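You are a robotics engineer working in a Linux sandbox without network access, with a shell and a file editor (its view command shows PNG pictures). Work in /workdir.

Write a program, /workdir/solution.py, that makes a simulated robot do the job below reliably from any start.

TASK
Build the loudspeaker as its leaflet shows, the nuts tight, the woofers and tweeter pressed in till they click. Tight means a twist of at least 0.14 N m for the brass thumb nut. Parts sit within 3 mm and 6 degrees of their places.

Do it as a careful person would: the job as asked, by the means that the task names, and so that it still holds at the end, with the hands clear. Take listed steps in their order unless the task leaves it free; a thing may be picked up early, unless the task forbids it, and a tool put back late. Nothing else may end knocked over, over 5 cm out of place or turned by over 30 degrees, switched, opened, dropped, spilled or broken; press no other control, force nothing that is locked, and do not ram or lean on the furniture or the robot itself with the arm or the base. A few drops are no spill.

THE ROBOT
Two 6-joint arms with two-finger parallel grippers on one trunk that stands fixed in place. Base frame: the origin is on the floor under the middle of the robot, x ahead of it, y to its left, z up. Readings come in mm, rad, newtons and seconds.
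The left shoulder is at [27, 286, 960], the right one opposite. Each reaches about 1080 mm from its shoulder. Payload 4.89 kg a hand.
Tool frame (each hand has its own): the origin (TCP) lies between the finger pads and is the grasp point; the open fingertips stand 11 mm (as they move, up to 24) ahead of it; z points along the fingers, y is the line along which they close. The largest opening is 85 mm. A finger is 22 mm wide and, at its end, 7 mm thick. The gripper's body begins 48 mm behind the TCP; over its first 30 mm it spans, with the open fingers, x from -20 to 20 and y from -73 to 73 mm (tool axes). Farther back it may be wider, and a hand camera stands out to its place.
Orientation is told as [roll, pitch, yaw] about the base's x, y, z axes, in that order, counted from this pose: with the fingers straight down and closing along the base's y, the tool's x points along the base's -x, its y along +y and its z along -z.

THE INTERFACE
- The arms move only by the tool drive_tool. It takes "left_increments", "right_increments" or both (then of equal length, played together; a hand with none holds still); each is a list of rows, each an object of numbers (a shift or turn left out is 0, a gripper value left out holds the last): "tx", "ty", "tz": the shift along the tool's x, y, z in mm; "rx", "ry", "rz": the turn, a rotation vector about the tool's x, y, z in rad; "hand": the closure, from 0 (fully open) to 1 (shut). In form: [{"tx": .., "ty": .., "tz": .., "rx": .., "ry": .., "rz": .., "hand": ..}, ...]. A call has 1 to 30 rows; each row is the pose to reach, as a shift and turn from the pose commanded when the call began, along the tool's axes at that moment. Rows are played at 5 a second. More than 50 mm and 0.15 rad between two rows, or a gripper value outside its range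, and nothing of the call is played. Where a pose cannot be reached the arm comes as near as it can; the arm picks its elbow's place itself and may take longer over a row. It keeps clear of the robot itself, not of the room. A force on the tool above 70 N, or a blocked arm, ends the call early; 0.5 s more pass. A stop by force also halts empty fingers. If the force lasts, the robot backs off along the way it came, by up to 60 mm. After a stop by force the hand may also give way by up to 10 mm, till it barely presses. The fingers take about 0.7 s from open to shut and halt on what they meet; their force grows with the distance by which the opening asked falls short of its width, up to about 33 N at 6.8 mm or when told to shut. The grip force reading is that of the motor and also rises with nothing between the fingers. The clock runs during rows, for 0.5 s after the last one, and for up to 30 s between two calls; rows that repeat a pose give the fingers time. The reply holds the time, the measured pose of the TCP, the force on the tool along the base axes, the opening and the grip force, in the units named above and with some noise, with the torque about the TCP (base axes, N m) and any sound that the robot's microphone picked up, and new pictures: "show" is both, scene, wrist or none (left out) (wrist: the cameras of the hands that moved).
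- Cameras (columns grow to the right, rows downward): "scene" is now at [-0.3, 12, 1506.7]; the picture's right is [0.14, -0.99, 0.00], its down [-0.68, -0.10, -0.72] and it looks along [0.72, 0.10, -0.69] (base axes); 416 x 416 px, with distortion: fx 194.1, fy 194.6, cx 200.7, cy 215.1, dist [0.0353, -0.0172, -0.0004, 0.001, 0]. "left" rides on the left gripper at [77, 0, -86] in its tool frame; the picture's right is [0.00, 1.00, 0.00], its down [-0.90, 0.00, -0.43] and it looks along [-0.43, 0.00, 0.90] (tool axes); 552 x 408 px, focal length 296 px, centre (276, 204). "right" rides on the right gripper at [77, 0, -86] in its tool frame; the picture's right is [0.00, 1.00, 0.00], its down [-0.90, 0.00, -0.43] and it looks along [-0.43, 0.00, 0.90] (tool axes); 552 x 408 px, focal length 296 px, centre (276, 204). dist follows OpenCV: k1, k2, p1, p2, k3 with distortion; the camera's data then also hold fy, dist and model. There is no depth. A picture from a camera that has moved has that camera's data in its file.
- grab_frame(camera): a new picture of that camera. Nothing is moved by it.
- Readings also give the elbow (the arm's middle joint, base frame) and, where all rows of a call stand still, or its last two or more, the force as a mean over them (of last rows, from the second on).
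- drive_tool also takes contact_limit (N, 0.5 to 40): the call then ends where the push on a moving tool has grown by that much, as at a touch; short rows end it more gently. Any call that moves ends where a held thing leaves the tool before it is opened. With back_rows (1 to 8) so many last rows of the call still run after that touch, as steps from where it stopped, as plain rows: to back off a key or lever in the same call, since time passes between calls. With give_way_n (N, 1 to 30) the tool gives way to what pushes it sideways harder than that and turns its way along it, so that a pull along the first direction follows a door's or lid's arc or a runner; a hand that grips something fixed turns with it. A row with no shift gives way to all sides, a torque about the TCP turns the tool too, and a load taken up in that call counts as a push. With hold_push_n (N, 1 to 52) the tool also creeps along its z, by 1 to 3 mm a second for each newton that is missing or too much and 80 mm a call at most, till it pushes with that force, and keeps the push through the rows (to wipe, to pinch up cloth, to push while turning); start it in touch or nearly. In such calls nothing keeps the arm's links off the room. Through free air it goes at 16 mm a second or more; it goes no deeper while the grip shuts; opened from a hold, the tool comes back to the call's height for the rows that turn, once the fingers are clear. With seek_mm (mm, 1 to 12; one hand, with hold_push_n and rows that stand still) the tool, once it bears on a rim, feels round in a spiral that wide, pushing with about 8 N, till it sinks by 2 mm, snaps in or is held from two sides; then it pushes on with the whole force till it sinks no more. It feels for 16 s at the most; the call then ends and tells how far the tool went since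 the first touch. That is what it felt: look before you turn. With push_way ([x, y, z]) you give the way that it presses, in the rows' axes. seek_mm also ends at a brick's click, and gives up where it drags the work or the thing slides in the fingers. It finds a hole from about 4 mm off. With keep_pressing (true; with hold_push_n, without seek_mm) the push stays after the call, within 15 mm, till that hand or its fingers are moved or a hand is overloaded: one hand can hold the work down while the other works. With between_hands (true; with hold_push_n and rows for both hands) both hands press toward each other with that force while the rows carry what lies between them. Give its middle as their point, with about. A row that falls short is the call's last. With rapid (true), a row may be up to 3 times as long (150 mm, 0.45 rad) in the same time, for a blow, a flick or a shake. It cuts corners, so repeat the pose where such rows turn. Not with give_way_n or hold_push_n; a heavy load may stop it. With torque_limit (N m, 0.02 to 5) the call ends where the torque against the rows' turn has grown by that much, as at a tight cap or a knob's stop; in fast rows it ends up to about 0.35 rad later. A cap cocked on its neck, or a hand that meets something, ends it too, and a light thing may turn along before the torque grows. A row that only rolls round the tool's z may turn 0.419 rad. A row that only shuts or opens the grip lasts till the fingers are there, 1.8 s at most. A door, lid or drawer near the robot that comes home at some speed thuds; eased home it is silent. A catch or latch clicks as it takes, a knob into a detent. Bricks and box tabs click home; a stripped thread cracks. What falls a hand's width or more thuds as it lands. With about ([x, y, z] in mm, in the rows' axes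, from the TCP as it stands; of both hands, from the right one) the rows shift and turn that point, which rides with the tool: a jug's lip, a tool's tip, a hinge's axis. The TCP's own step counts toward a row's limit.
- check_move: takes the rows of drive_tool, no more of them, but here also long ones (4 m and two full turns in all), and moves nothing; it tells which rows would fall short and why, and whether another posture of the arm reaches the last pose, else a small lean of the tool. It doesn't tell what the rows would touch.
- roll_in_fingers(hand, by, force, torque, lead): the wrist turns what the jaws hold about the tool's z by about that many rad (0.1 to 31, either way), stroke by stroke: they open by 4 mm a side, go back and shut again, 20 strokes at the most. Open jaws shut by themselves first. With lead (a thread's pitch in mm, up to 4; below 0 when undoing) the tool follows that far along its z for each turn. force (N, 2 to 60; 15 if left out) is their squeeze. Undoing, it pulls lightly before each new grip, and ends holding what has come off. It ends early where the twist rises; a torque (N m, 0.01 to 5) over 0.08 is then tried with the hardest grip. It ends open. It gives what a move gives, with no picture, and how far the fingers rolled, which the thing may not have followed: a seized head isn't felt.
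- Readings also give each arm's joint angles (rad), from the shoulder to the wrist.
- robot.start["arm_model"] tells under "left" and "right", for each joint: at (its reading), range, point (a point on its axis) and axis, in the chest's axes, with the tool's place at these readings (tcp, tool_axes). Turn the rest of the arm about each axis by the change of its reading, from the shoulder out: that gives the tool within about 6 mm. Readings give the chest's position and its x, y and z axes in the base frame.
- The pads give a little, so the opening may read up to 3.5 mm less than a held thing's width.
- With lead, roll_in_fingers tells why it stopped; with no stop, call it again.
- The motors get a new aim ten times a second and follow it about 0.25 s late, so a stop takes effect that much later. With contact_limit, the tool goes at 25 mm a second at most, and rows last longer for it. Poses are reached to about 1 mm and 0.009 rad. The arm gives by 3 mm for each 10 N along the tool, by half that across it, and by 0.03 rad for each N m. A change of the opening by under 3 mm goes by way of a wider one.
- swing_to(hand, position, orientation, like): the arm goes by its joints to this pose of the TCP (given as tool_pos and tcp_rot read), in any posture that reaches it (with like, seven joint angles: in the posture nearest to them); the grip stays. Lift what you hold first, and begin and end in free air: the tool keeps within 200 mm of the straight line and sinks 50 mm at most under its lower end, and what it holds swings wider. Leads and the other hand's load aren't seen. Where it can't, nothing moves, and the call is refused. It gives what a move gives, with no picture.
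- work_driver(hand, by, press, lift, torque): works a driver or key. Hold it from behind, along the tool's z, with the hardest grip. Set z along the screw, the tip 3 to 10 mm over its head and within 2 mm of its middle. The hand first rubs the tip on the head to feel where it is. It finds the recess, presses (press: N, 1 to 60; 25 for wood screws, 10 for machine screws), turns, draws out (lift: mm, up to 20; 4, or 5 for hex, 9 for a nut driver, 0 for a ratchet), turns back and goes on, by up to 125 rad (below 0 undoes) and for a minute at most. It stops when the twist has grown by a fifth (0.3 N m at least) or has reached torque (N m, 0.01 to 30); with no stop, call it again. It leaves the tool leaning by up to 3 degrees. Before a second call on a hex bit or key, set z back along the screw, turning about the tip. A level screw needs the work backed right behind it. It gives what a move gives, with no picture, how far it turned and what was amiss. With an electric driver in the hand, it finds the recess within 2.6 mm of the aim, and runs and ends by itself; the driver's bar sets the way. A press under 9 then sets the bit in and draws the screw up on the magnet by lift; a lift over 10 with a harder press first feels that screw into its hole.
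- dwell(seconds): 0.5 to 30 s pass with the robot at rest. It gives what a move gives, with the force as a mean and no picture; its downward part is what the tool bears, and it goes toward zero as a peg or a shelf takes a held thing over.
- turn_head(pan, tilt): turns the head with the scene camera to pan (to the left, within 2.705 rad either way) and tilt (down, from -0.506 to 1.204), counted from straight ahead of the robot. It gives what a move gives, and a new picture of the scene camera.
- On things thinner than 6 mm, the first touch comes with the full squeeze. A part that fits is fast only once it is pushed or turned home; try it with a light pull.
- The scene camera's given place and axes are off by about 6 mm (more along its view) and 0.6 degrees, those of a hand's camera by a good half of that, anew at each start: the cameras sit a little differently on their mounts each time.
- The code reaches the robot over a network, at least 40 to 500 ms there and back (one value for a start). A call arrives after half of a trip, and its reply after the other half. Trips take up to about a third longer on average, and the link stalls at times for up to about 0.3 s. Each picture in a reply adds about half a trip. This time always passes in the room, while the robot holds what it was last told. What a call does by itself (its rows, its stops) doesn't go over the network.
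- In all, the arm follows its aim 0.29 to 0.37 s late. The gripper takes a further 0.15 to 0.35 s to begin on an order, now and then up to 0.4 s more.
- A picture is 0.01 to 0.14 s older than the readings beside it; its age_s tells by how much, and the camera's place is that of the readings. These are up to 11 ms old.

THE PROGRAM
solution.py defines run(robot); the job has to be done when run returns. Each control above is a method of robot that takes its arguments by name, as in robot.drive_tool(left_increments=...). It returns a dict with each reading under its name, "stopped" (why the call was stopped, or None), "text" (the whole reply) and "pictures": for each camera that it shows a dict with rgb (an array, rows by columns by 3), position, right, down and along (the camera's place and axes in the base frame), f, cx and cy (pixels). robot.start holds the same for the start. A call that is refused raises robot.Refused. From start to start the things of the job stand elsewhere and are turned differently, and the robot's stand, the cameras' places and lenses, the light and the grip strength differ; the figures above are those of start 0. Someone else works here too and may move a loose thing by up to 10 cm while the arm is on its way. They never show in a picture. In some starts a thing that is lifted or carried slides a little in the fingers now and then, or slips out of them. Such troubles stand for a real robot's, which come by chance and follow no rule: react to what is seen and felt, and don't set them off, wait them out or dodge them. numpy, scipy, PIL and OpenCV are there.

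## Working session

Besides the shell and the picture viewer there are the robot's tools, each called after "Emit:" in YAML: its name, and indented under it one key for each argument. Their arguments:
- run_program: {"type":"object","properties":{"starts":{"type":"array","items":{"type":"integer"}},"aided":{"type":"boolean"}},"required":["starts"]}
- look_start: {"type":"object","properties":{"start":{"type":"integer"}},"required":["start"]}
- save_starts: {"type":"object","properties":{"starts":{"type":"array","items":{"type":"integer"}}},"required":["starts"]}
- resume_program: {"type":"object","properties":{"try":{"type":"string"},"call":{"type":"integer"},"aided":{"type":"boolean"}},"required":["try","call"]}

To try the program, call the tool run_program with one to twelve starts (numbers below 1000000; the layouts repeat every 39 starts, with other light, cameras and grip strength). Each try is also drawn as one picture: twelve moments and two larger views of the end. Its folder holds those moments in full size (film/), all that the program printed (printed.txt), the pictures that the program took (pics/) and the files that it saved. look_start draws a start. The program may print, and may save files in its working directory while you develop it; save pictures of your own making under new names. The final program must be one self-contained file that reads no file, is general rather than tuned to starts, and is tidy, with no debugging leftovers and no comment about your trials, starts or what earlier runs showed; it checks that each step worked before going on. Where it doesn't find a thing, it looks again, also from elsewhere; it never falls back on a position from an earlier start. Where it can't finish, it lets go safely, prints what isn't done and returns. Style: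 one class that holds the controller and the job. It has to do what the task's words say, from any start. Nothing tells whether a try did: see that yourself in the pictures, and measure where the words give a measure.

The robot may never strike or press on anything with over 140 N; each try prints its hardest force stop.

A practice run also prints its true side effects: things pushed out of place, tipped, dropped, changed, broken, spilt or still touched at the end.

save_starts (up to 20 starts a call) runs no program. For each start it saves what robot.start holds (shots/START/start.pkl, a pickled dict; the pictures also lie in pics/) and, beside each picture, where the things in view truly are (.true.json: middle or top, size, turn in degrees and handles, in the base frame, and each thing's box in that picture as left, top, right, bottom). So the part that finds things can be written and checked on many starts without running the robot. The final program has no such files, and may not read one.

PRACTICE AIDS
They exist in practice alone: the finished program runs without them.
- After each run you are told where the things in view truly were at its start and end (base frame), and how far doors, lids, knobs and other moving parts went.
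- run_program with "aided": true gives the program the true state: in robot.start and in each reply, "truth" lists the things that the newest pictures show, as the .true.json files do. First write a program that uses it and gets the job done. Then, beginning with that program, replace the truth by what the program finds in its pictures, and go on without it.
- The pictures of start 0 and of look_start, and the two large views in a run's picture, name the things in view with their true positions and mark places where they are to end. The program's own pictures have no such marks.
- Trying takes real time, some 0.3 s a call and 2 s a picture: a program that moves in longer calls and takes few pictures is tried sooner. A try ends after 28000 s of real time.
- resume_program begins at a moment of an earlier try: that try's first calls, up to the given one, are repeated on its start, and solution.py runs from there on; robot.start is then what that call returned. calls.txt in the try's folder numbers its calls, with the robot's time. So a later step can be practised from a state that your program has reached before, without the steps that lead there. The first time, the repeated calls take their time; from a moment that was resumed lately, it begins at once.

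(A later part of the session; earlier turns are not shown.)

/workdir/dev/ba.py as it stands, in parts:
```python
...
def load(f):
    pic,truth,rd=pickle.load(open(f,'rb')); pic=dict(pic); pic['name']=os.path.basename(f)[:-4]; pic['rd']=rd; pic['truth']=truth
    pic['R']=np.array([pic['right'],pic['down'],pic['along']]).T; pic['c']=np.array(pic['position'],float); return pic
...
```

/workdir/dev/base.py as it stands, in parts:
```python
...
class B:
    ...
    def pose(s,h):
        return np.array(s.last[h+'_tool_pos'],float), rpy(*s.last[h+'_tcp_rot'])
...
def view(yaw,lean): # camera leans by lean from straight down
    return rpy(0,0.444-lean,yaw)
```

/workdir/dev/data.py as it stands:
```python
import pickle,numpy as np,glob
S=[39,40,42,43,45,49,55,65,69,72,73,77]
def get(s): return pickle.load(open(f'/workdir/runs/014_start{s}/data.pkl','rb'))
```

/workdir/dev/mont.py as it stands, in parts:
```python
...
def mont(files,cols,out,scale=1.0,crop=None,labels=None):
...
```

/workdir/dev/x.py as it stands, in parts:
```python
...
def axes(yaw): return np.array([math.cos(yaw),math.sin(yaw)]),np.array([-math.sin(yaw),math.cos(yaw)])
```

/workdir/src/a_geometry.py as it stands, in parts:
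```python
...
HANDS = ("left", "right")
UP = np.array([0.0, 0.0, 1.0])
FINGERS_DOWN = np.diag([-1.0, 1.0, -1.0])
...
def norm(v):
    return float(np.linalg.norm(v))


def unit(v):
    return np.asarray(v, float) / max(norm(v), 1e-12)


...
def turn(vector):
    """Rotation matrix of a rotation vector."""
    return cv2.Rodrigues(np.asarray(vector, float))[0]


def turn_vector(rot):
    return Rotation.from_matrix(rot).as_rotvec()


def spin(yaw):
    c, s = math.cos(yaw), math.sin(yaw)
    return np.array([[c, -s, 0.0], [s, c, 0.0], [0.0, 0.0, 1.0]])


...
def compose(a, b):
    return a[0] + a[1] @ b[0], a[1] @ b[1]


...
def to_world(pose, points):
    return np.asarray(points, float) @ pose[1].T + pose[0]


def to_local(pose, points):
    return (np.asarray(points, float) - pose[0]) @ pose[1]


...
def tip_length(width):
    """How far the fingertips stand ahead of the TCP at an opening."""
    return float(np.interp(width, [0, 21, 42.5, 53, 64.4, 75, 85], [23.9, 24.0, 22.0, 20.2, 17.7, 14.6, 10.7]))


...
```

View /workdir/v/a.png

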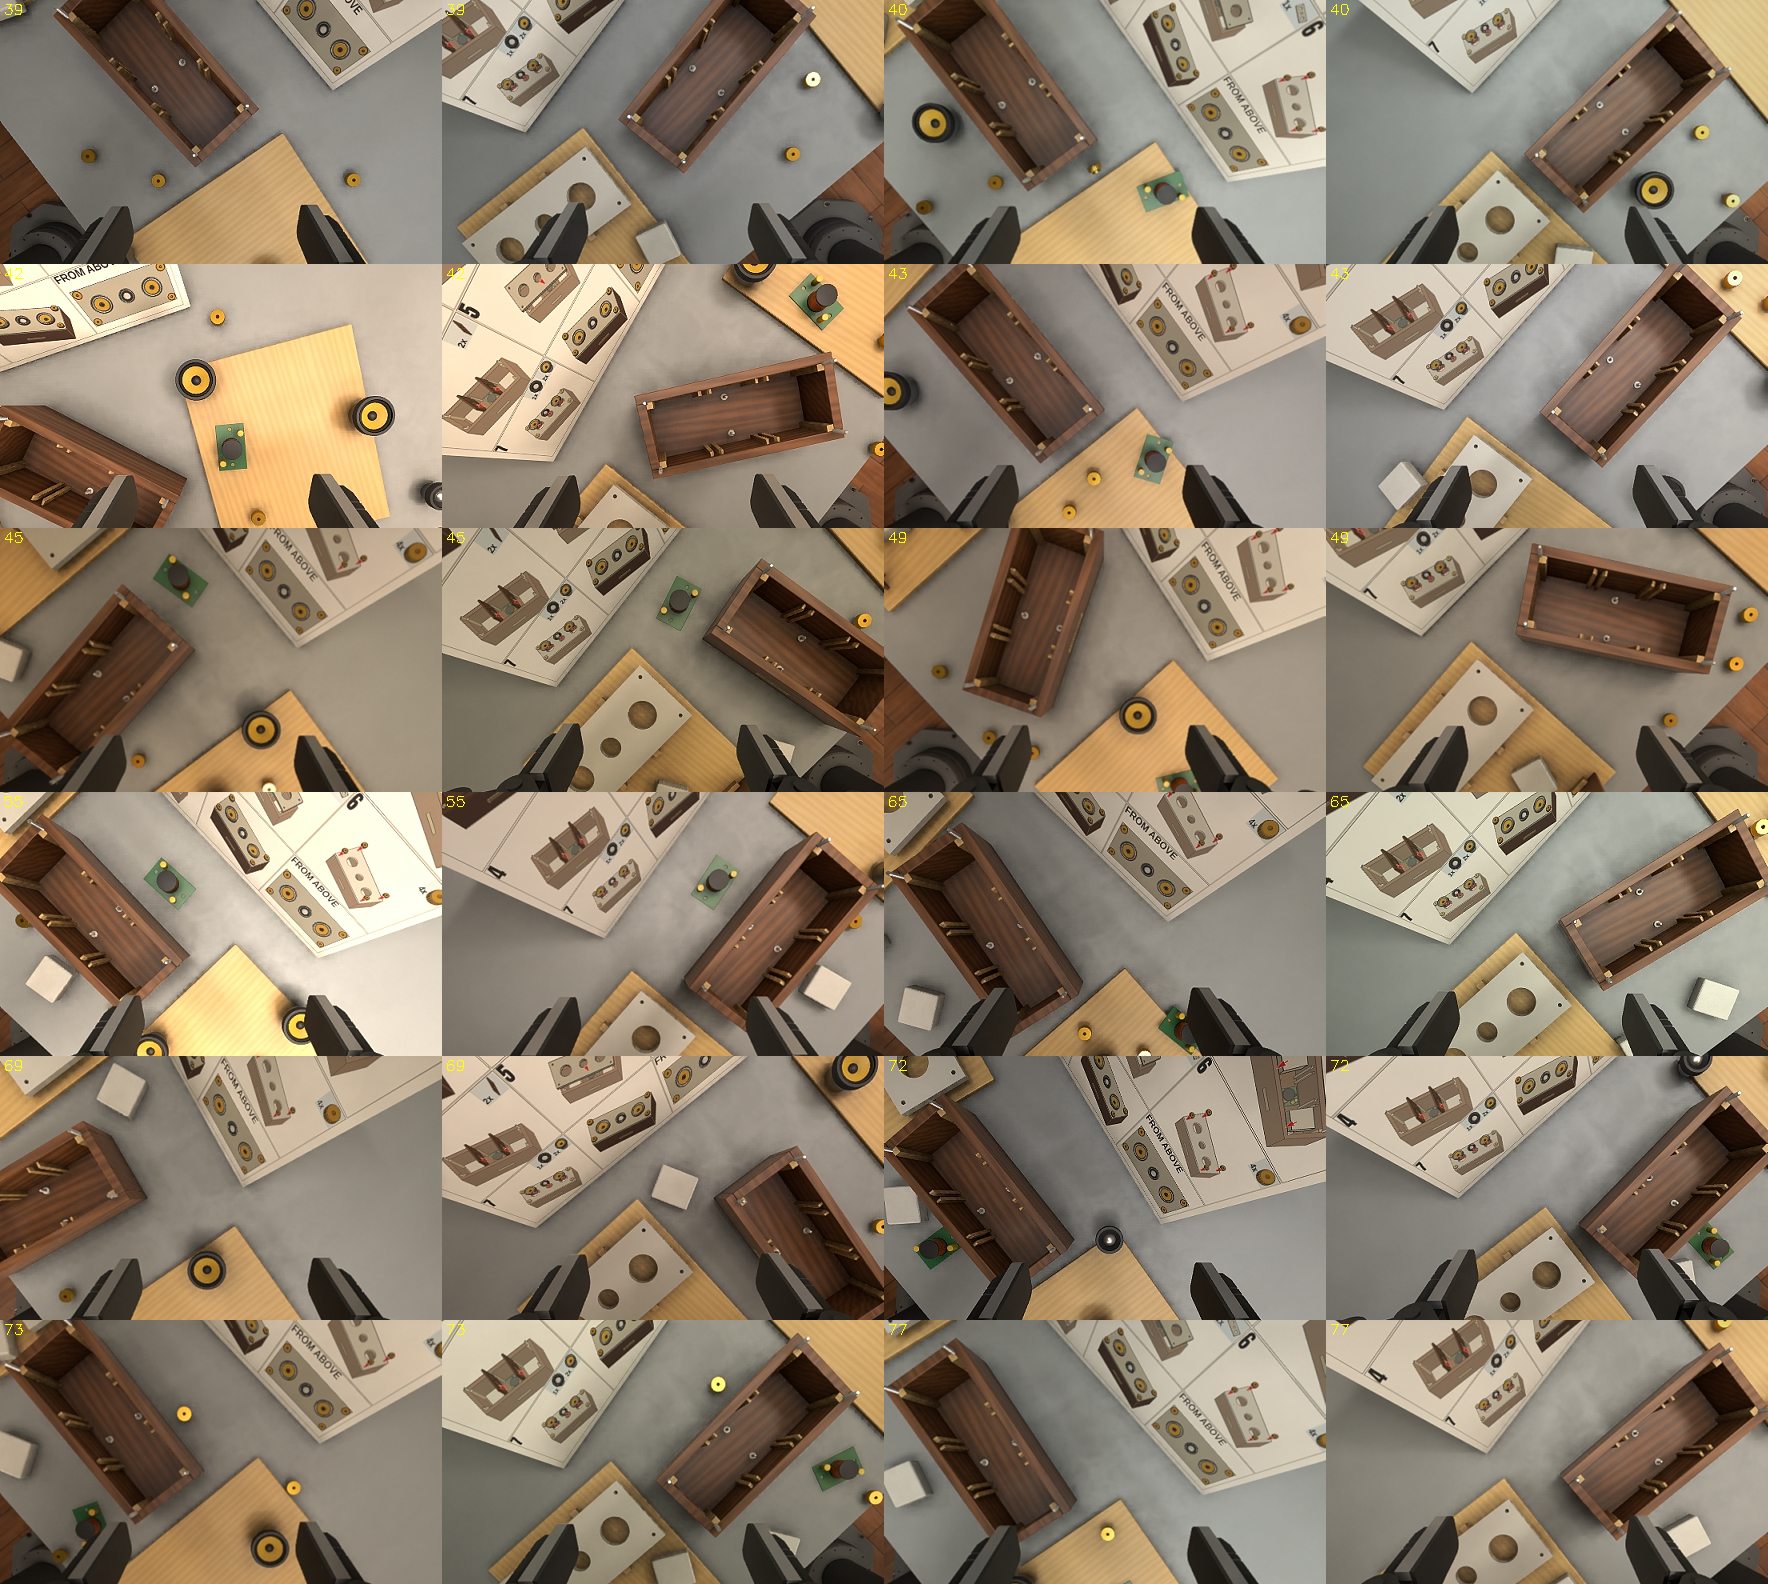

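```bash
cd /workdir
cat > src/b_solids.py <<'E'


# ---------------------------------------------------------------- solids

def block(x, y, z, hollows=(), drawn=True):
    """A box, given by its three ranges. Its edges are looked for in pictures if it is drawn."""
    ranges = np.sort(np.array([x, y, z], float), axis=1)
    return SimpleNamespace(round=False, axes=[0, 1, 2], middle=ranges.mean(1), half=np.ptp(ranges, axis=1) / 2,
                           hollows=hollows, drawn=drawn)


def drum(diameter, z, at=(0.0, 0.0), hollows=(), drawn=True, axes=(0, 1, 2)):
    """A cylinder. Its own x, y and z run along the given axes of the thing."""
    solid = block(*[(c - diameter / 2, c + diameter / 2) for c in at], z, hollows, drawn)
    solid.round, solid.axes = True, list(axes)
    return solid


def solid_distance(solid, points):
    """Signed distance of points from a solid."""
    off = np.abs(points[..., solid.axes] - solid.middle)
    if solid.round:
        off = np.stack([np.hypot(off[..., 0], off[..., 1]), off[..., 2]], -1) - solid.half[1:]
    else:
        off = off - solid.half
    distance = np.linalg.norm(np.maximum(off, 0.0), axis=-1) + np.minimum(off.max(-1), 0.0)
    for hollow in solid.hollows:
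        distance = np.maximum(distance, -solid_distance(hollow, points))
    return distance


def ray_span(solid, points, ways):
    """Where rays enter and leave a solid, hollows aside."""
    start, way = points[:, solid.axes] - solid.middle, ways[:, solid.axes] + 1e-9
    a, b = (-solid.half - start) / way, (solid.half - start) / way
    enter, leave = np.minimum(a, b).max(1), np.maximum(a, b).min(1)
    if solid.round:
        square = (way[:, :2] ** 2).sum(1)
        nearest = -(start[:, :2] * way[:, :2]).sum(1) / square
        chord = np.sqrt(np.maximum(nearest ** 2 - ((start[:, :2] ** 2).sum(1) - solid.half[0] ** 2) / square, 0.0))
        enter, leave = np.maximum(enter, nearest - chord), np.minimum(leave, nearest + chord)
    return np.maximum(enter, 0.0), leave


def hidden(solids, points, eye):
    """Which points the solids hide from the eye."""
    ways = eye - points
    ways /= np.linalg.norm(ways, axis=1, keepdims=True)
    blocked = np.zeros(len(points), bool)
    for solid in solids:
        enter, leave = ray_span(solid, points, ways)
        through = leave - enter
        for hollow in solid.hollows:
            a, b = ray_span(hollow, points, ways)
            through -= np.maximum(np.minimum(b, leave) - np.maximum(a, enter), 0.0)
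        blocked |= through > 0.3
    return blocked


def solid_edges(solid, eye, spacing, parent=None):
    """Points on the edges of a solid and its hollows, with their tangents, outlines for this eye included."""
    half, middle = solid.half, solid.middle
    low, high = middle[2] - half[2], middle[2] + half[2]
    if parent is not None:
        centre, reach = parent.middle[solid.axes[2]], parent.half[solid.axes[2]]
        low, high = max(low, centre - reach), min(high, centre + reach)
    lines, edges = [], []
    if solid.round:
        angles = np.linspace(0, 2 * math.pi, max(10, round(2 * math.pi * half[0] / spacing)), endpoint=False)
        outward = np.stack([np.cos(angles), np.sin(angles), 0 * angles], 1)
        edges = [(half[0] * outward + [*middle[:2], z], np.cross(UP, outward)) for z in (low, high)]
        off = (eye[solid.axes] - middle)[:2]
        if parent is None and norm(off) > half[0]:
            for side in (-1, 1):
                angle = math.atan2(off[1], off[0]) + side * math.acos(half[0] / norm(off))
                foot = middle[:2] + half[0] * np.array([math.cos(angle), math.sin(angle)])
                lines.append(([*foot, low], [*foot, high]))
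    else:
        feet = middle[:2] + half[:2] * np.array([[1, 1], [-1, 1], [-1, -1], [1, -1]])
        for a, b in zip(feet, np.roll(feet, 1, 0)):
            lines += [([*a, low], [*b, low]), ([*a, high], [*b, high]), ([*a, low], [*a, high])]
    for a, b in np.array(lines):
        count = round(norm(b - a) / spacing)
        shares = (np.arange(count)[:, None] + 0.5) / max(count, 1)
        edges.append((a + shares * (b - a), np.tile(unit(b - a), (count, 1))))
    back = np.argsort(solid.axes)
    edges = [(points[:, back], tangents[:, back]) for points, tangents in edges]
    return edges + [edge for hollow in solid.hollows for edge in solid_edges(hollow, eye, spacing, solid)]


def gripper_solids(width):
    """The gripper at an opening, in the tool's frame."""
    tip, inner = tip_length(width), width / 2
    solids = [block((-20, 20), (-38, 38), (-105, -48)), drum(76, (-170, -95)), drum(100, (-300, -170)),
              block((40, 92), (-15, 15), (-118, -87)), block((-56, 0), (-25, 25), (-122, -84))]
    for side in (-1, 1):
        solids += [block((-11, 11), (side * inner, side * (inner + 7)), (tip - 6, tip)),
                   block((-11, 11), (side * inner, side * (inner + 14)), (tip - 40, tip - 6)),
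                   block((-19, 19), (side * (inner - 2), side * (inner + 31)), (-62, tip - 40)),
                   block((-19, 19), (0, side * 70), (-92, -56))]
    return solids
E
cat > dev/shapes0.py <<'E'
STUDS = [(sx * 112.5, sy * 42.5) for sx, sy in ((1, 1), (-1, -1), (1, -1), (-1, 1))]
SH={
 'cabinet':[block((-125,125),(-55,55),(0,74),[block((-113,113),(-43,43),(12,200))])]+[drum(5,(74,96),at) for at in STUDS],
 'baffle':[block((-125,125),(-55,55),(0,9),[drum(d,(-50,50),at) for d,at in [(44.5,(72,0)),(44.5,(-72,0)),(32.5,(0,0))]+[(6.5,a) for a in STUDS]])],
 'brace':[block((-3,3),(-42.5,42.5),(0,60),[drum(35,(-50,50),(0,30),axes=(1,2,0))])],
 'pad':[block((-26,26),(-29,29),(0,20))],
 'crossover':[block((-22,22),(-36,36),(0,1.6),[drum(6,(-9,9),(0,s*28)) for s in(-1,1)]),drum(30,(1.6,24))]+[drum(9,(1.6,16),(s*13,s*22)) for s in(-1,1)],
 'woofer':[drum(56,(25,35.5),hollows=[drum(37.5,(35,50))]),drum(40,(0,25))],
 'tweeter':[drum(42,(15,25.5)),drum(28,(0,15))],
 'nut':[drum(22,(4,13),hollows=[drum(5,(-9,20))]),drum(14,(0,4))],
}
NAME={'speaker cabinet':'cabinet','front baffle':'baffle','cabinet brace':'brace','damping pad':'pad','crossover board':'crossover','woofer':'woofer','tweeter':'tweeter','brass thumb nut':'nut'}
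HALF={'cabinet':48,'baffle':4.5,'brace':30,'pad':10,'crossover':12,'woofer':18,'tweeter':13.3,'nut':6.5}
E
cat > src/d_vision.py <<'E'


# ---------------------------------------------------------------- fitting things to pictures

def camera_of(picture):
    """The camera's pose, with what is known of the way it sits on its mount."""
    return compose(picture.given, (picture.mount[:3], turn(picture.mount[3:])))


def project(picture, points):
    local = to_local(camera_of(picture), points)
    return local[..., :2] / np.maximum(local[..., 2:], 1.0) * picture.focal + picture.centre


def in_frame(picture, pixels, margin):
    return np.all((pixels > margin) & (pixels < np.array(picture.rgb.shape[1::-1]) - 1 - margin), axis=-1)


def sample(image, pixels):
    pixels = pixels.astype(np.float32)
    return cv2.remap(image, pixels[..., 0], pixels[..., 1], cv2.INTER_LINEAR, borderMode=cv2.BORDER_REPLICATE)


def seen_edges(thing, picture, others=()):
    """Points and tangents, in its own frame, of the edges of a thing that a picture should show."""
    eye = camera_of(picture)[0]
    own_eye = to_local(thing.pose, eye)
    edges = [edge for solid in thing.kind.solids if solid.drawn for edge in solid_edges(solid, own_eye, thing.kind.spacing)]
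    points, tangents = (np.concatenate(part) for part in zip(*edges))
    world = to_world(thing.pose, points)
    pixels = project(picture, world)
    seen = in_frame(picture, pixels, 5) & (sample(picture.clear, pixels[None])[0] > 0.99)
    if seen.any():
        seen &= ~hidden(thing.kind.solids, points, own_eye)
        for other in others:
            seen &= ~hidden(other.kind.solids, to_local(other.pose, world), to_local(other.pose, eye))
    return points[seen], tangents[seen]


def match_edges(pose, picture, edges, reach):
    """Looks across each edge point, within reach pixels, for a step in colour.

    Gives how far off the step lies, how clear it is, and how the point's pixel moves across
    the edge with a shift and turn of the thing, and of the camera.
    """
    camera = camera_of(picture)
    world = to_world(pose, edges[0])
    local, tangents = to_local(camera, world), edges[1] @ pose[1].T @ camera[1]
    flat = local[:, :2] / local[:, 2:]
    along = tangents[:, :2] - flat * tangents[:, 2:]
    along /= np.linalg.norm(along, axis=1, keepdims=True) + 1e-9
    across = along[:, ::-1] * [1, -1]
    steps = np.arange(-reach - 1.0, reach + 1.01, 0.5)
    line = (flat * picture.focal + picture.centre)[:, None] + steps[:, None] * across[:, None]
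    colours = sum(sample(picture.smooth, line + side * along[:, None]) for side in (-1.2, 0.0, 1.2)) / 3
    slope = np.linalg.norm(colours[:, 2:] - colours[:, :-2], axis=-1)
    before, peak, after = slope[:, :-2], slope[:, 1:-1], slope[:, 2:]
    contrast = peak / (colours[:, 2:-2].mean(-1) + 40.0)
    clarity = np.where((peak >= before) & (peak > after), contrast ** 2 / (contrast ** 2 + 0.06 ** 2), 0.0)
    pick = np.arange(len(peak)), (clarity * np.sqrt(np.sqrt(contrast)) * np.exp(-(steps[2:-2] / reach) ** 2)).argmax(1)
    offset = steps[2:-2][pick[1]] + 0.25 * (after - before)[pick] / np.maximum((2 * peak - before - after)[pick], 1e-6)
    gradient = picture.focal / local[:, 2:] * np.column_stack([across, -(across * flat).sum(1)])
    push = gradient @ camera[1].T
    return SimpleNamespace(offset=np.clip(offset, -reach, reach), clarity=clarity[pick],
                           by_thing=np.hstack([push, np.cross(world - pose[0], push)]),
                           by_camera=-np.hstack([gradient, np.cross(local, gradient)]))


def weights_of(match, reach):
    return match.clarity / (1 + (match.offset / (0.25 * reach)) ** 2) ** 2


def moved(pose, step):
    return pose[0] + step[:3], turn(step[3:]) @ pose[1]


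def pose_gap(a, b):
    return np.concatenate([a[0] - b[0], turn_vector(a[1] @ b[1].T)])


def fit(thing, pictures, slack, reaches, others=(), axes=np.eye(3)):
    """The thing, moved so that its edges lie on those of the pictures.

    slack tells how far it may well shift and turn along the given axes. The result carries
    match, the share of its edges that were found, and score, which also grows with their number.
    """
    frame = np.kron(np.eye(2), axes)
    stiffness = frame @ np.diag(1.0 / np.square(slack)) @ frame.T
    result = SimpleNamespace(kind=thing.kind, pose=thing.pose, match=0.0, score=0.0)
    for index, reach in enumerate(reaches):
        if index % 3 == 0:
            views = [(picture, seen_edges(result, picture, others)) for picture in pictures]
            views = [view for view in views if len(view[1][0]) > 3]
        normal, pull = stiffness.copy(), -stiffness @ pose_gap(result.pose, thing.pose)
        for picture, edges in views:
            match = match_edges(result.pose, picture, edges, reach)
            weighted = match.by_thing.T * weights_of(match, reach)
            normal += weighted @ match.by_thing
            pull += weighted @ match.offset
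        result.pose = moved(result.pose, np.linalg.solve(normal, pull))
    if views:
        matches = [match_edges(result.pose, picture, edges, 1.5) for picture, edges in views]
        found = np.concatenate([match.clarity * np.exp(-(match.offset / 1.1) ** 2) for match in matches])
        result.match, result.score = found.mean(), (found - 0.3).sum() * thing.kind.spacing
    return result


def calibrate(things, pictures, mounts, reaches):
    """Adjusts the cameras' mounts and the things' poses together, by the things' edges."""
    slack = np.concatenate([MOUNT_SLACK, MOUNT_SLACK] + [thing.slack for thing in things])
    total = np.concatenate([mounts[hand] for hand in HANDS] + [np.zeros(6 * len(things))])
    views = [(index, picture, seen_edges(thing, picture, [other for other in things if other is not thing]))
             for index, thing in enumerate(things) for picture in pictures]
    for reach in reaches:
        normal, pull = np.diag(slack ** -2.0), -total / slack ** 2
        for index, picture, edges in views:
            if len(edges[0]) > 3:
                match = match_edges(things[index].pose, picture, edges, reach)
                columns = np.concatenate([6 * HANDS.index(picture.hand) + np.arange(6), 12 + 6 * index + np.arange(6)])
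                rates = np.hstack([match.by_camera, match.by_thing])
                weighted = rates.T * weights_of(match, reach)
                normal[np.ix_(columns, columns)] += weighted @ rates
                pull[columns] += weighted @ match.offset
        step = np.linalg.solve(normal, pull)
        total += step
        for hand, change in zip(HANDS, step.reshape(-1, 6)):
            mounts[hand] += change
        for thing, change in zip(things, step.reshape(-1, 6)[2:]):
            thing.pose = moved(thing.pose, change)
E
cat > dev/lib0.py <<'E'
import sys,time; sys.path.insert(0,'/workdir/dev')
for f in ['src/a_geometry.py','src/b_solids.py','dev/shapes0.py','src/d_vision.py']: exec(open('/workdir/'+f).read())
from data import *; from mont import mont
MOUNT_SLACK=np.array([4,4,4,.01,.01,.01])
KINDS={k:SimpleNamespace(name=k,solids=v,spacing=4. if k in('cabinet','baffle') else 2.) for k,v in SH.items()}
_clear={}
def mkpic(p,mounts):
    h=p['hand']; rd=p['rd']; tool=(np.array(rd[h+'_tool_pos'],float),Rotation.from_euler('xyz',rd[h+'_tcp_rot']).as_matrix()@FINGERS_DOWN)
    q=SimpleNamespace(hand=h,rgb=p['rgb'],given=(np.array(p['position'],float),np.array([p['right'],p['down'],p['along']]).T),mount=mounts[h],focal=p['f'],centre=np.array([p['cx'],p['cy']])-.5,tool=tool,tag=p.get('tag'),width=rd[h+'_grip_width'])
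    q.smooth=cv2.GaussianBlur(p['rgb'].astype(np.float32),(0,0),0.6)
    m=np.ones(p['rgb'].shape[:2],np.float32); m[240:,:195]=0; m[240:,355:]=0; m[385:]=0; q.clear=m
    return q
def truth_things(P):
    T=[]
    for p in P:
        for t in p['truth']:
            if t['name'] not in NAME: continue
            k=NAME[t['name']]; c=np.array(t['centre'],float)
            if any(u.kind.name==k and norm(u.c-c)<8 for u in T): continue
            T.append(SimpleNamespace(kind=KINDS[k],c=c,tilt=t['tilt'],t=t,pose=(c-[0,0,HALF[k]],spin(math.radians(t['yaw'])))))
    return T
def draw(things,pic,scale=2,others=()):
    im=cv2.resize(pic.rgb[...,::-1],None,fx=scale,fy=scale,interpolation=cv2.INTER_CUBIC)
    for t in things:
        pts,_=seen_edges(t,pic,[o for o in list(things)+list(others) if o is not t])
        for u in (project(pic,to_world(t.pose,pts))+.5)*scale-.5: cv2.circle(im,tuple(np.round(u*16).astype(int)),int(8 if scale<4 else 16),(255,255,0),-1,cv2.LINE_AA,4)
    return im
def crop(im,pic,pt,half,scale):
    u=(project(pic,pt)+.5)*scale; return cv2.getRectSubPix(im,(2*half,2*half),tuple(map(float,u)))
E
cat > dev/t1.py <<'E'
from lib0 import *
import pickle
np.set_printoptions(precision=2,suppress=True,linewidth=200)
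out={}
for s in S:
    P=get(s); res=[]
    for sub in ('all','survey','close'):
        mounts={h:np.zeros(6) for h in HANDS}
        pics=[mkpic(p,mounts) for p in P if sub=='all' or (p['tag']=='survey')==(sub=='survey')]
        T=[t for t in truth_things(P) if t.tilt==0]
        for t in T:
            if t.kind.name in('cabinet','baffle'): t.pose[0][2]=740 if t.kind.name=='cabinet' else 760; t.slack=np.array([9,9,.01,1e-4,1e-4,.1])
            else: t.pose[0][2]=740 if t.pose[0][2]<744 else 748; t.slack=np.array([9,9,2,1e-4,1e-4,.1])
        t0=time.time(); calibrate(T,pics,mounts,[10,10,8,8,6,6,4,4]); calibrate(T,pics,mounts,[3,3,2,2,2,2])
        print(s,sub.ljust(7),*[mounts[h]*[1,1,1,1e3,1e3,1e3] for h in HANDS],round(time.time()-t0,1))
        if sub=='all':
            out[s]=(mounts,[(t.kind.name,t.pose) for t in T])
            d=np.array([(t.pose[0]-t.c)[:2] for t in T]); print('    xy err mean',d.mean(0),'sd',d.std(0),' z:',' '.join(f"{t.kind.name[:3]}{t.pose[0][2]%8-4:+.1f}" for t in T))
pickle.dump(out,open('/workdir/dev/cal.pk','wb'))
E
cd dev; python t1.py
```

```text
39 all     [-1.38 -0.65 -3.57 -2.46 -9.33 -0.47] [ 2.85 -1.99  0.32 -3.91  2.89  7.42] 2.4
    xy err mean [ 0.26 -0.16] sd [0.32 0.37]  z: cab+0.0 bra-0.2 bra-0.5 cro-0.7 pad-2.4 pad-2.2 baf+4.0 woo-1.8 twe+0.5 nut+0.1 nut-1.0 nut-0.6 nut-0.7
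39 survey  [ -0.87  -1.43  -3.75  -4.27 -10.71  -1.05] [ 2.86 -2.24  0.59 -4.14  2.98  7.87] 0.8
39 close   [-1.7  -0.58 -3.58 -2.28 -8.31 -0.38] [ 2.9  -1.81  0.26 -3.35  2.78  7.5 ] 1.8
40 all     [ 2.15 -1.24  1.17 -2.99  2.09 -3.83] [-0.69 -0.97  5.67 -1.36 -1.52 -3.09] 2.8
    xy err mean [ 0.18 -0.46] sd [0.33 0.21]  z: cab+0.0 bra-0.1 bra-0.1 cro-0.8 pad-2.3 pad-2.5 baf+4.0 woo-1.6 woo-1.3 twe-1.2 nut-0.2 nut-0.1 nut+0.2
40 survey  [ 2.08 -1.93  0.87 -4.57  1.56 -4.84] [-1.33  0.24  6.37  2.26  0.24 -2.14] 0.7
40 close   [ 2.15 -1.23  1.17 -2.86  2.01 -3.56] [-0.54 -1.3   5.54 -2.52 -2.04 -3.41] 1.8
42 all     [-0.86 -2.04  4.13  4.57 -0.02  6.66] [ 2.16 -0.61 -3.58 -2.94  0.65 -6.44] 3.2
    xy err mean [-0.37 -0.32] sd [0.27 0.39]  z: cab+0.0 bra-0.1 cro-0.4 baf+4.0 woo-1.4 woo-1.1 twe+0.7 nut+0.1 nut-0.3 nut+0.2 nut-0.3 pad-1.8 bra+0.1
42 survey  [-0.68 -2.44  4.22  3.54 -0.4   6.92] [0. 0. 0. 0. 0. 0.] 1.0
42 close   [-0.84 -2.01  4.09  4.73 -0.07  6.6 ] [ 2.2  -0.58 -3.59 -2.85  0.53 -6.46] 2.1
43 all     [-1.6   0.55 -2.68 -0.22 -7.11  3.92] [ 2.29  0.75  0.24  0.31  0.16 -0.23] 2.2
    xy err mean [ 0.26 -0.61] sd [0.4  0.28]  z: cab+0.0 bra+0.0 bra+0.3 cro-0.7 pad-2.5 baf+4.0 woo-1.3 woo-0.9 twe+2.9 nut-0.4 nut+0.1 nut-1.0
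43 survey  [-2.05 -0.9  -2.1  -3.77 -6.14  4.19] [-0.92  1.68  0.02  2.87  7.75  1.13] 0.8
43 close   [-1.81  1.   -2.77  1.36 -6.28  4.61] [ 2.56  0.82  0.39  0.24 -0.75 -0.77] 1.7
45 all     [  1.87   2.37 -10.68  -2.78  -3.43  -4.74] [ 3.4  -0.8  -2.27 -1.18  0.65 -3.82] 3.7
    xy err mean [-0.45  0.34] sd [0.61 1.08]  z: cab+0.0 bra+1.6 bra+0.3 cro+0.0 pad-1.5 baf+4.0 woo+2.0 woo-4.0 twe-0.1 nut+3.5 nut-3.7 nut-3.9 nut+1.3
45 survey  [  2.23   3.45 -11.05   0.83  -4.79  -5.51] [  8.41  -5.04  -2.01 -10.72 -10.17   1.21] 0.7
45 close   [ 0.08  1.05 -6.67 -2.95  4.52 -1.34] [ 4.42 -0.54 -0.74  0.05 -1.57 -4.22] 1.9
49 all     [-3.16  2.64  2.71 -6.24  4.05 -0.71] [-2.87  0.77 -9.05 -6.64  6.27 -0.04] 2.4
    xy err mean [0.04 0.69] sd [0.92 0.79]  z: cab+0.0 bra+3.8 bra-0.4 cro-0.8 pad-2.3 baf+4.0 woo-1.5 woo+0.9 twe+3.2 nut-0.2 nut+0.4 nut+1.4 nut+0.3
49 survey  [-3.33  2.15  2.62 -6.96  4.02 -0.71] [-2.63  2.9  -8.89 -0.8   7.    1.58] 0.8
49 close   [-3.6   2.72  2.53 -5.87  5.85 -0.74] [-2.66  1.05 -9.05 -5.52  5.62 -0.54] 1.7
55 all     [-1.1  -0.46  0.37  2.56  6.37  0.62] [-2.1  -1.07 -2.33 -1.62  2.97  1.5 ] 3.3
    xy err mean [-0.57 -0.28] sd [0.29 0.52]  z: cab+0.0 bra-0.5 bra-0.8 cro-0.7 pad-2.9 pad-2.6 baf+4.0 woo-1.5 woo+1.1 nut-0.6 nut-0.7 nut-1.4 nut-0.9
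55 survey  [-0.99 -1.32  0.18  0.72  5.85  0.47] [-2.82 -0.74 -2.42 -0.59  4.59  1.66] 1.4
55 close   [-1.41 -0.14  0.36  3.62  7.54  1.31] [-2.1  -1.28 -2.31 -2.28  3.    2.25] 2.2
65 all     [ 3.44  1.36 -1.49  0.25 -5.52 -8.86] [-1.64 -0.26 -0.18 -9.63  8.9   0.46] 2.3
    xy err mean [ 0.2  -0.49] sd [0.52 1.35]  z: cab+0.0 bra-0.4 bra-0.5 pad-1.5 baf+4.0 woo+3.0 woo+2.6 twe+0.2 nut+0.2 nut-1.8 nut+3.1 nut+3.3
65 survey  [ 4.    1.02 -1.82 -0.35 -7.4  -9.22] [ 3.99  4.14  2.25 -1.48 -3.9   4.47] 0.9
65 close   [ 3.25  1.35 -1.52  0.13 -4.75 -8.33] [-1.98 -0.03 -0.52 -8.45 10.22  1.56] 2.1
69 all     [-5.4   2.57  1.2  -2.4   1.65  6.65] [-1.15  0.63  1.43  0.7  -6.04  5.61] 2.5
    xy err mean [-0.01 -0.1 ] sd [1.35 0.47]  z: cab+0.0 bra-3.2 bra+0.1 pad-2.4 pad-1.7 baf+4.0 woo-1.6 woo-1.3 twe+2.9 nut+0.1 nut-0.6 nut-0.0
69 survey  [-6.31  1.73  1.15 -4.33  3.51  6.02] [-1.26  0.84  1.52  1.78 -5.59  6.31] 0.8
69 close   [-4.99  2.52  1.11 -2.45  0.55  6.49] [-1.35  0.42  1.52 -0.06 -5.23  5.1 ] 1.3
72 all     [-0.67  1.41 -3.24 -7.99 -7.82  3.79] [-2.52 -2.05 -2.65  3.6  -4.04  0.92] 2.5
    xy err mean [0.53 0.47] sd [0.57 0.73]  z: cab+0.0 bra-2.5 bra+2.9 cro-0.5 pad-1.3 baf+4.0 woo-1.8 twe+1.0 nut+0.8 nut-0.9 nut-0.8 nut-0.3
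72 survey  [-6.98  3.67 -3.6  -3.88  3.39  1.74] [-2.02 -2.01 -3.03  3.61 -4.81  2.97] 0.7
72 close   [  0.52  -1.99  -2.52 -16.28  -9.22  -0.63] [-3.68 -3.48 -1.97 -2.16  3.41  1.53] 1.7
73 all     [ 0.94  0.05 -0.3   0.74  3.19  1.23] [ 5.08 -0.15  1.   -5.07 -8.2   2.91] 2.7
    xy err mean [ 0.41 -0.8 ] sd [0.46 0.31]  z: cab+0.0 bra-0.3 bra-0.3 cro-0.6 pad-2.4 pad-2.5 baf+4.0 woo-1.8 twe-1.4 nut+0.5 nut+0.3 nut+0.3 nut-0.6
73 survey  [ 0.57 -0.72 -0.32 -1.09  4.09  1.44] [ 3.37  0.2   1.14 -4.12 -4.95  2.66] 1.0
73 close   [ 0.72  0.31 -0.29  1.53  4.05  1.91] [ 5.29  0.08  0.98 -4.28 -8.95  2.32] 2.1
77 all     [ 1.67  3.58  2.03 -2.65  4.4   1.21] [-0.01 -0.77  2.77  5.38  3.56 -1.32] 3.2
    xy err mean [ 1.13 -0.03] sd [0.27 0.35]  z: cab+0.0 bra-0.5 bra-0.4 cro-1.0 pad-0.2 pad-2.8 baf+4.0 woo-1.7 woo-1.9 twe-1.4 nut-1.0 nut-1.1
77 survey  [ 0.5   3.8   2.44 -2.54  6.82  0.24] [ 0.15 -0.2   2.75  6.65  3.18 -1.12] 1.2
77 close   [ 1.47  3.49  1.97 -2.89  5.25  1.73] [ 0.01 -0.42  2.66  6.93  3.49 -1.01] 2.5
```

```bash
cd /workdir/dev; cat > t2.py <<'E'
from lib0 import *
import pickle
cal=pickle.load(open('cal.pk','rb'))
s=int(sys.argv[1]); P=get(s); mounts,TT=cal[s]
pics=[mkpic(p,mounts) for p in P]; T=[SimpleNamespace(kind=KINDS[k],pose=p) for k,p in TT]
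ims=[]
for name,sc,n in (('woofer',4,2),('tweeter',4,1),('nut',6,2),('crossover',3,2),('pad',3,2),('brace',3,1)):
    t=[t for t in T if t.kind.name==name][0]
    ps=[p for p in pics if len(seen_edges(t,p,T)[0])>10 or len(seen_edges(t,p)[0])>30]
    ps.sort(key=lambda p:norm(camera_of(p)[0]-t.pose[0]))
    for p in ps[:n]:
        c=t.pose[0]+[0,0,HALF[name]]
        ims+= [crop(draw([],p,sc),p,c,180,sc),crop(draw([t],p,sc),p,c,180,sc)]
mont(ims,5,'../v/a.png')
E
python t2.py 39
```

```text
(no output)
```

View /workdir/v/a.png

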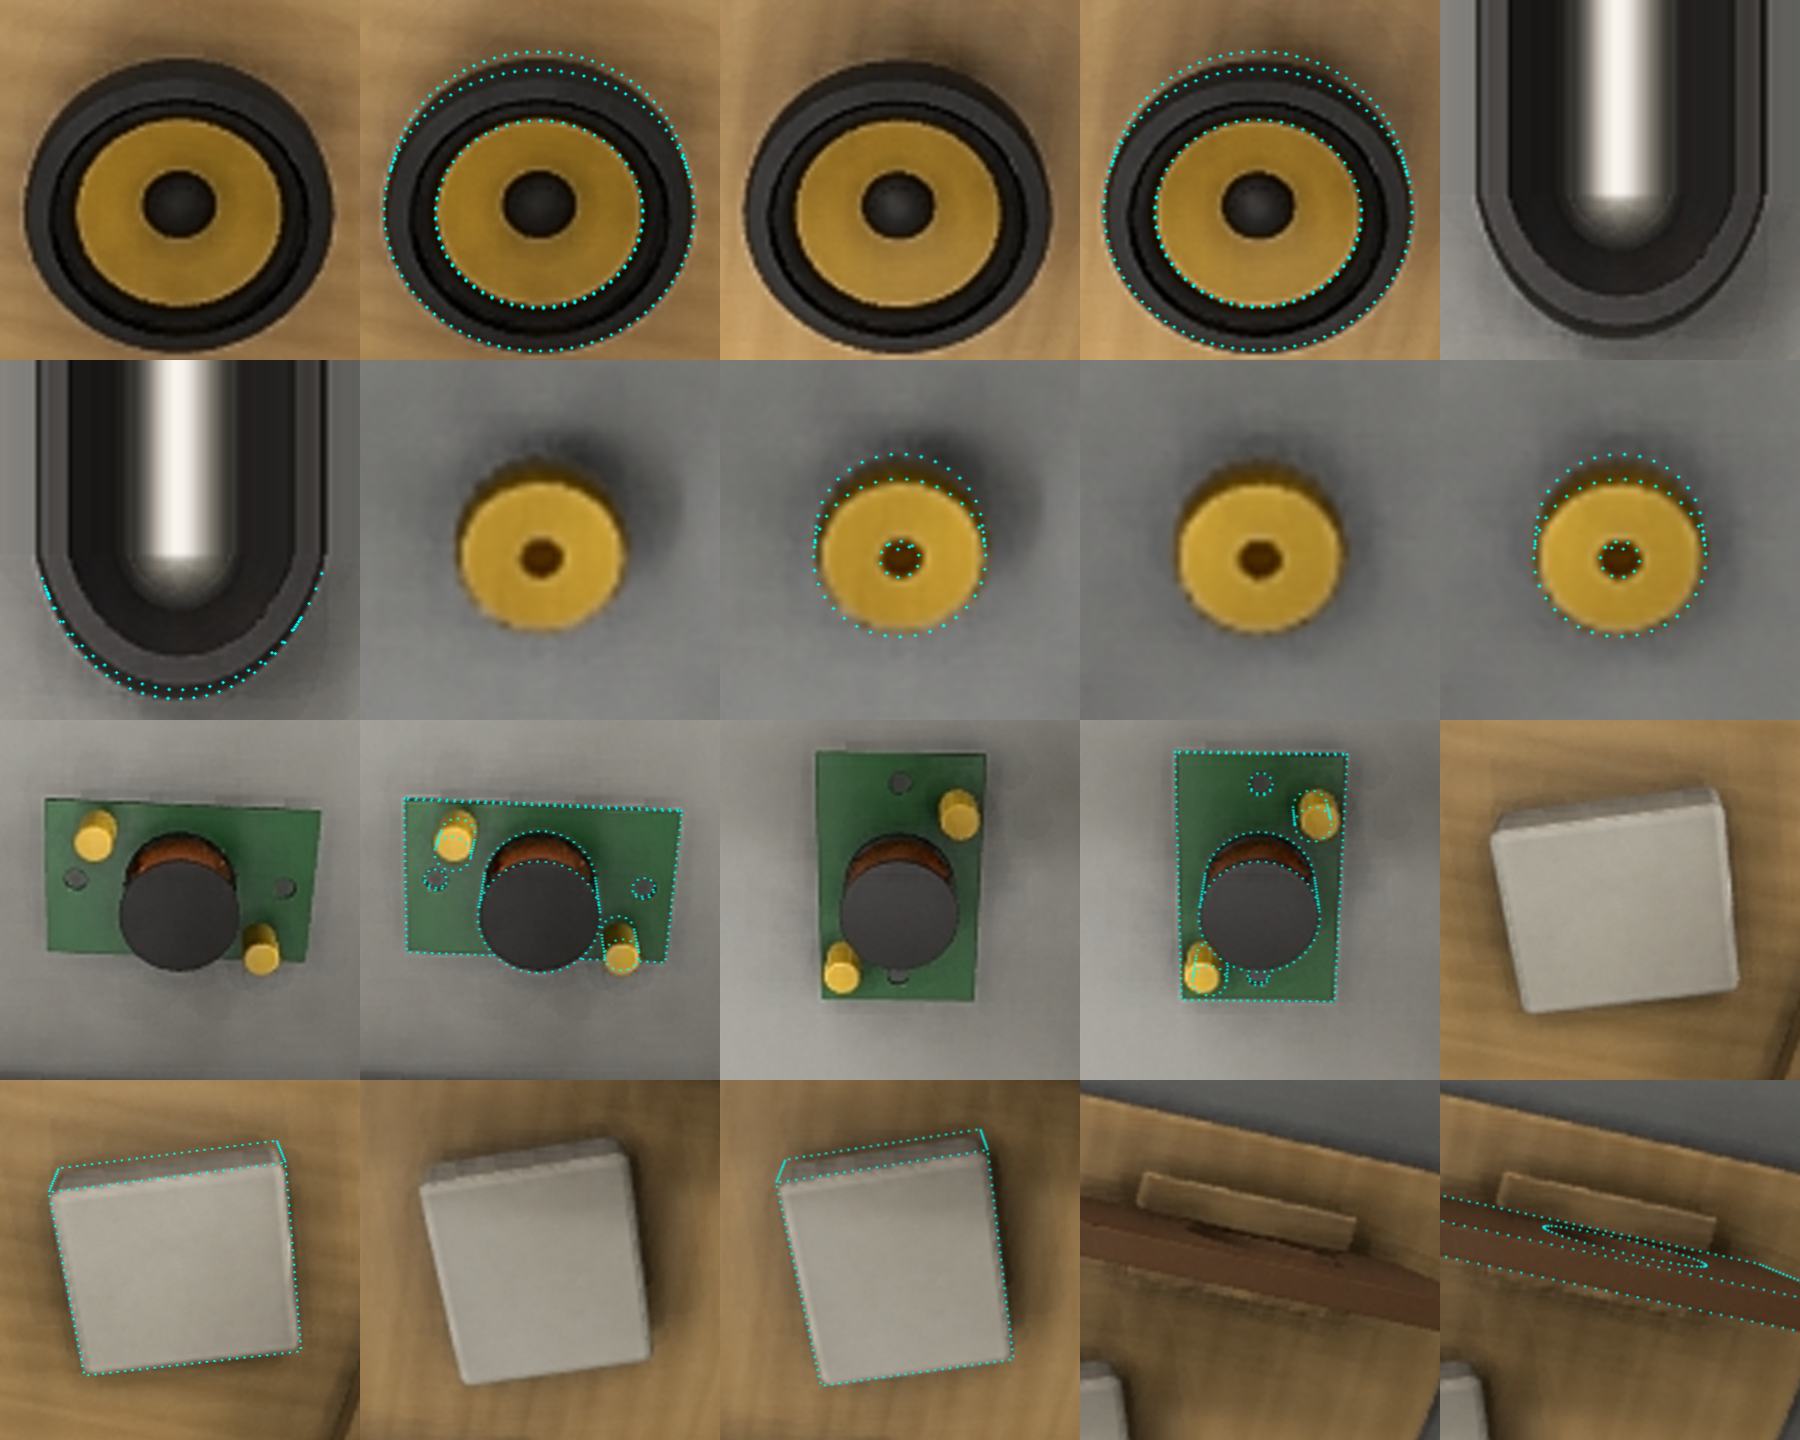

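```bash
cd /workdir/dev; cat > t3.py <<'E'
from lib0 import *
import pickle
cal=pickle.load(open('cal.pk','rb'))
ims=[]
for s in (39,42,77):
    P=get(s); mounts,TT=cal[s]
    pics=[mkpic(p,mounts) for p in P]
    p=[p for p in pics if p.hand=='left'][6]; p.clear[:]=1
    g=SimpleNamespace(kind=SimpleNamespace(solids=gripper_solids(85),spacing=2.),pose=p.tool)
    p.rgb=(255*(p.rgb/255.)**.55).astype(np.uint8)
    ims.append(draw([g] if s!=39 else [],p,3)[220*3:])
    print(to_local(p.tool,p.given[0]),p.width,p.focal)
mont(ims,1,'../v/a.png')
E
python t3.py
```

```text
[ 76.70837326   0.89190315 -85.55349193] 85.2 296.4
[ 76.27594186   0.67038064 -85.45484938] 85.2 296.4
[ 76.71736904   0.69321302 -85.44158673] 85.3 296.4
```

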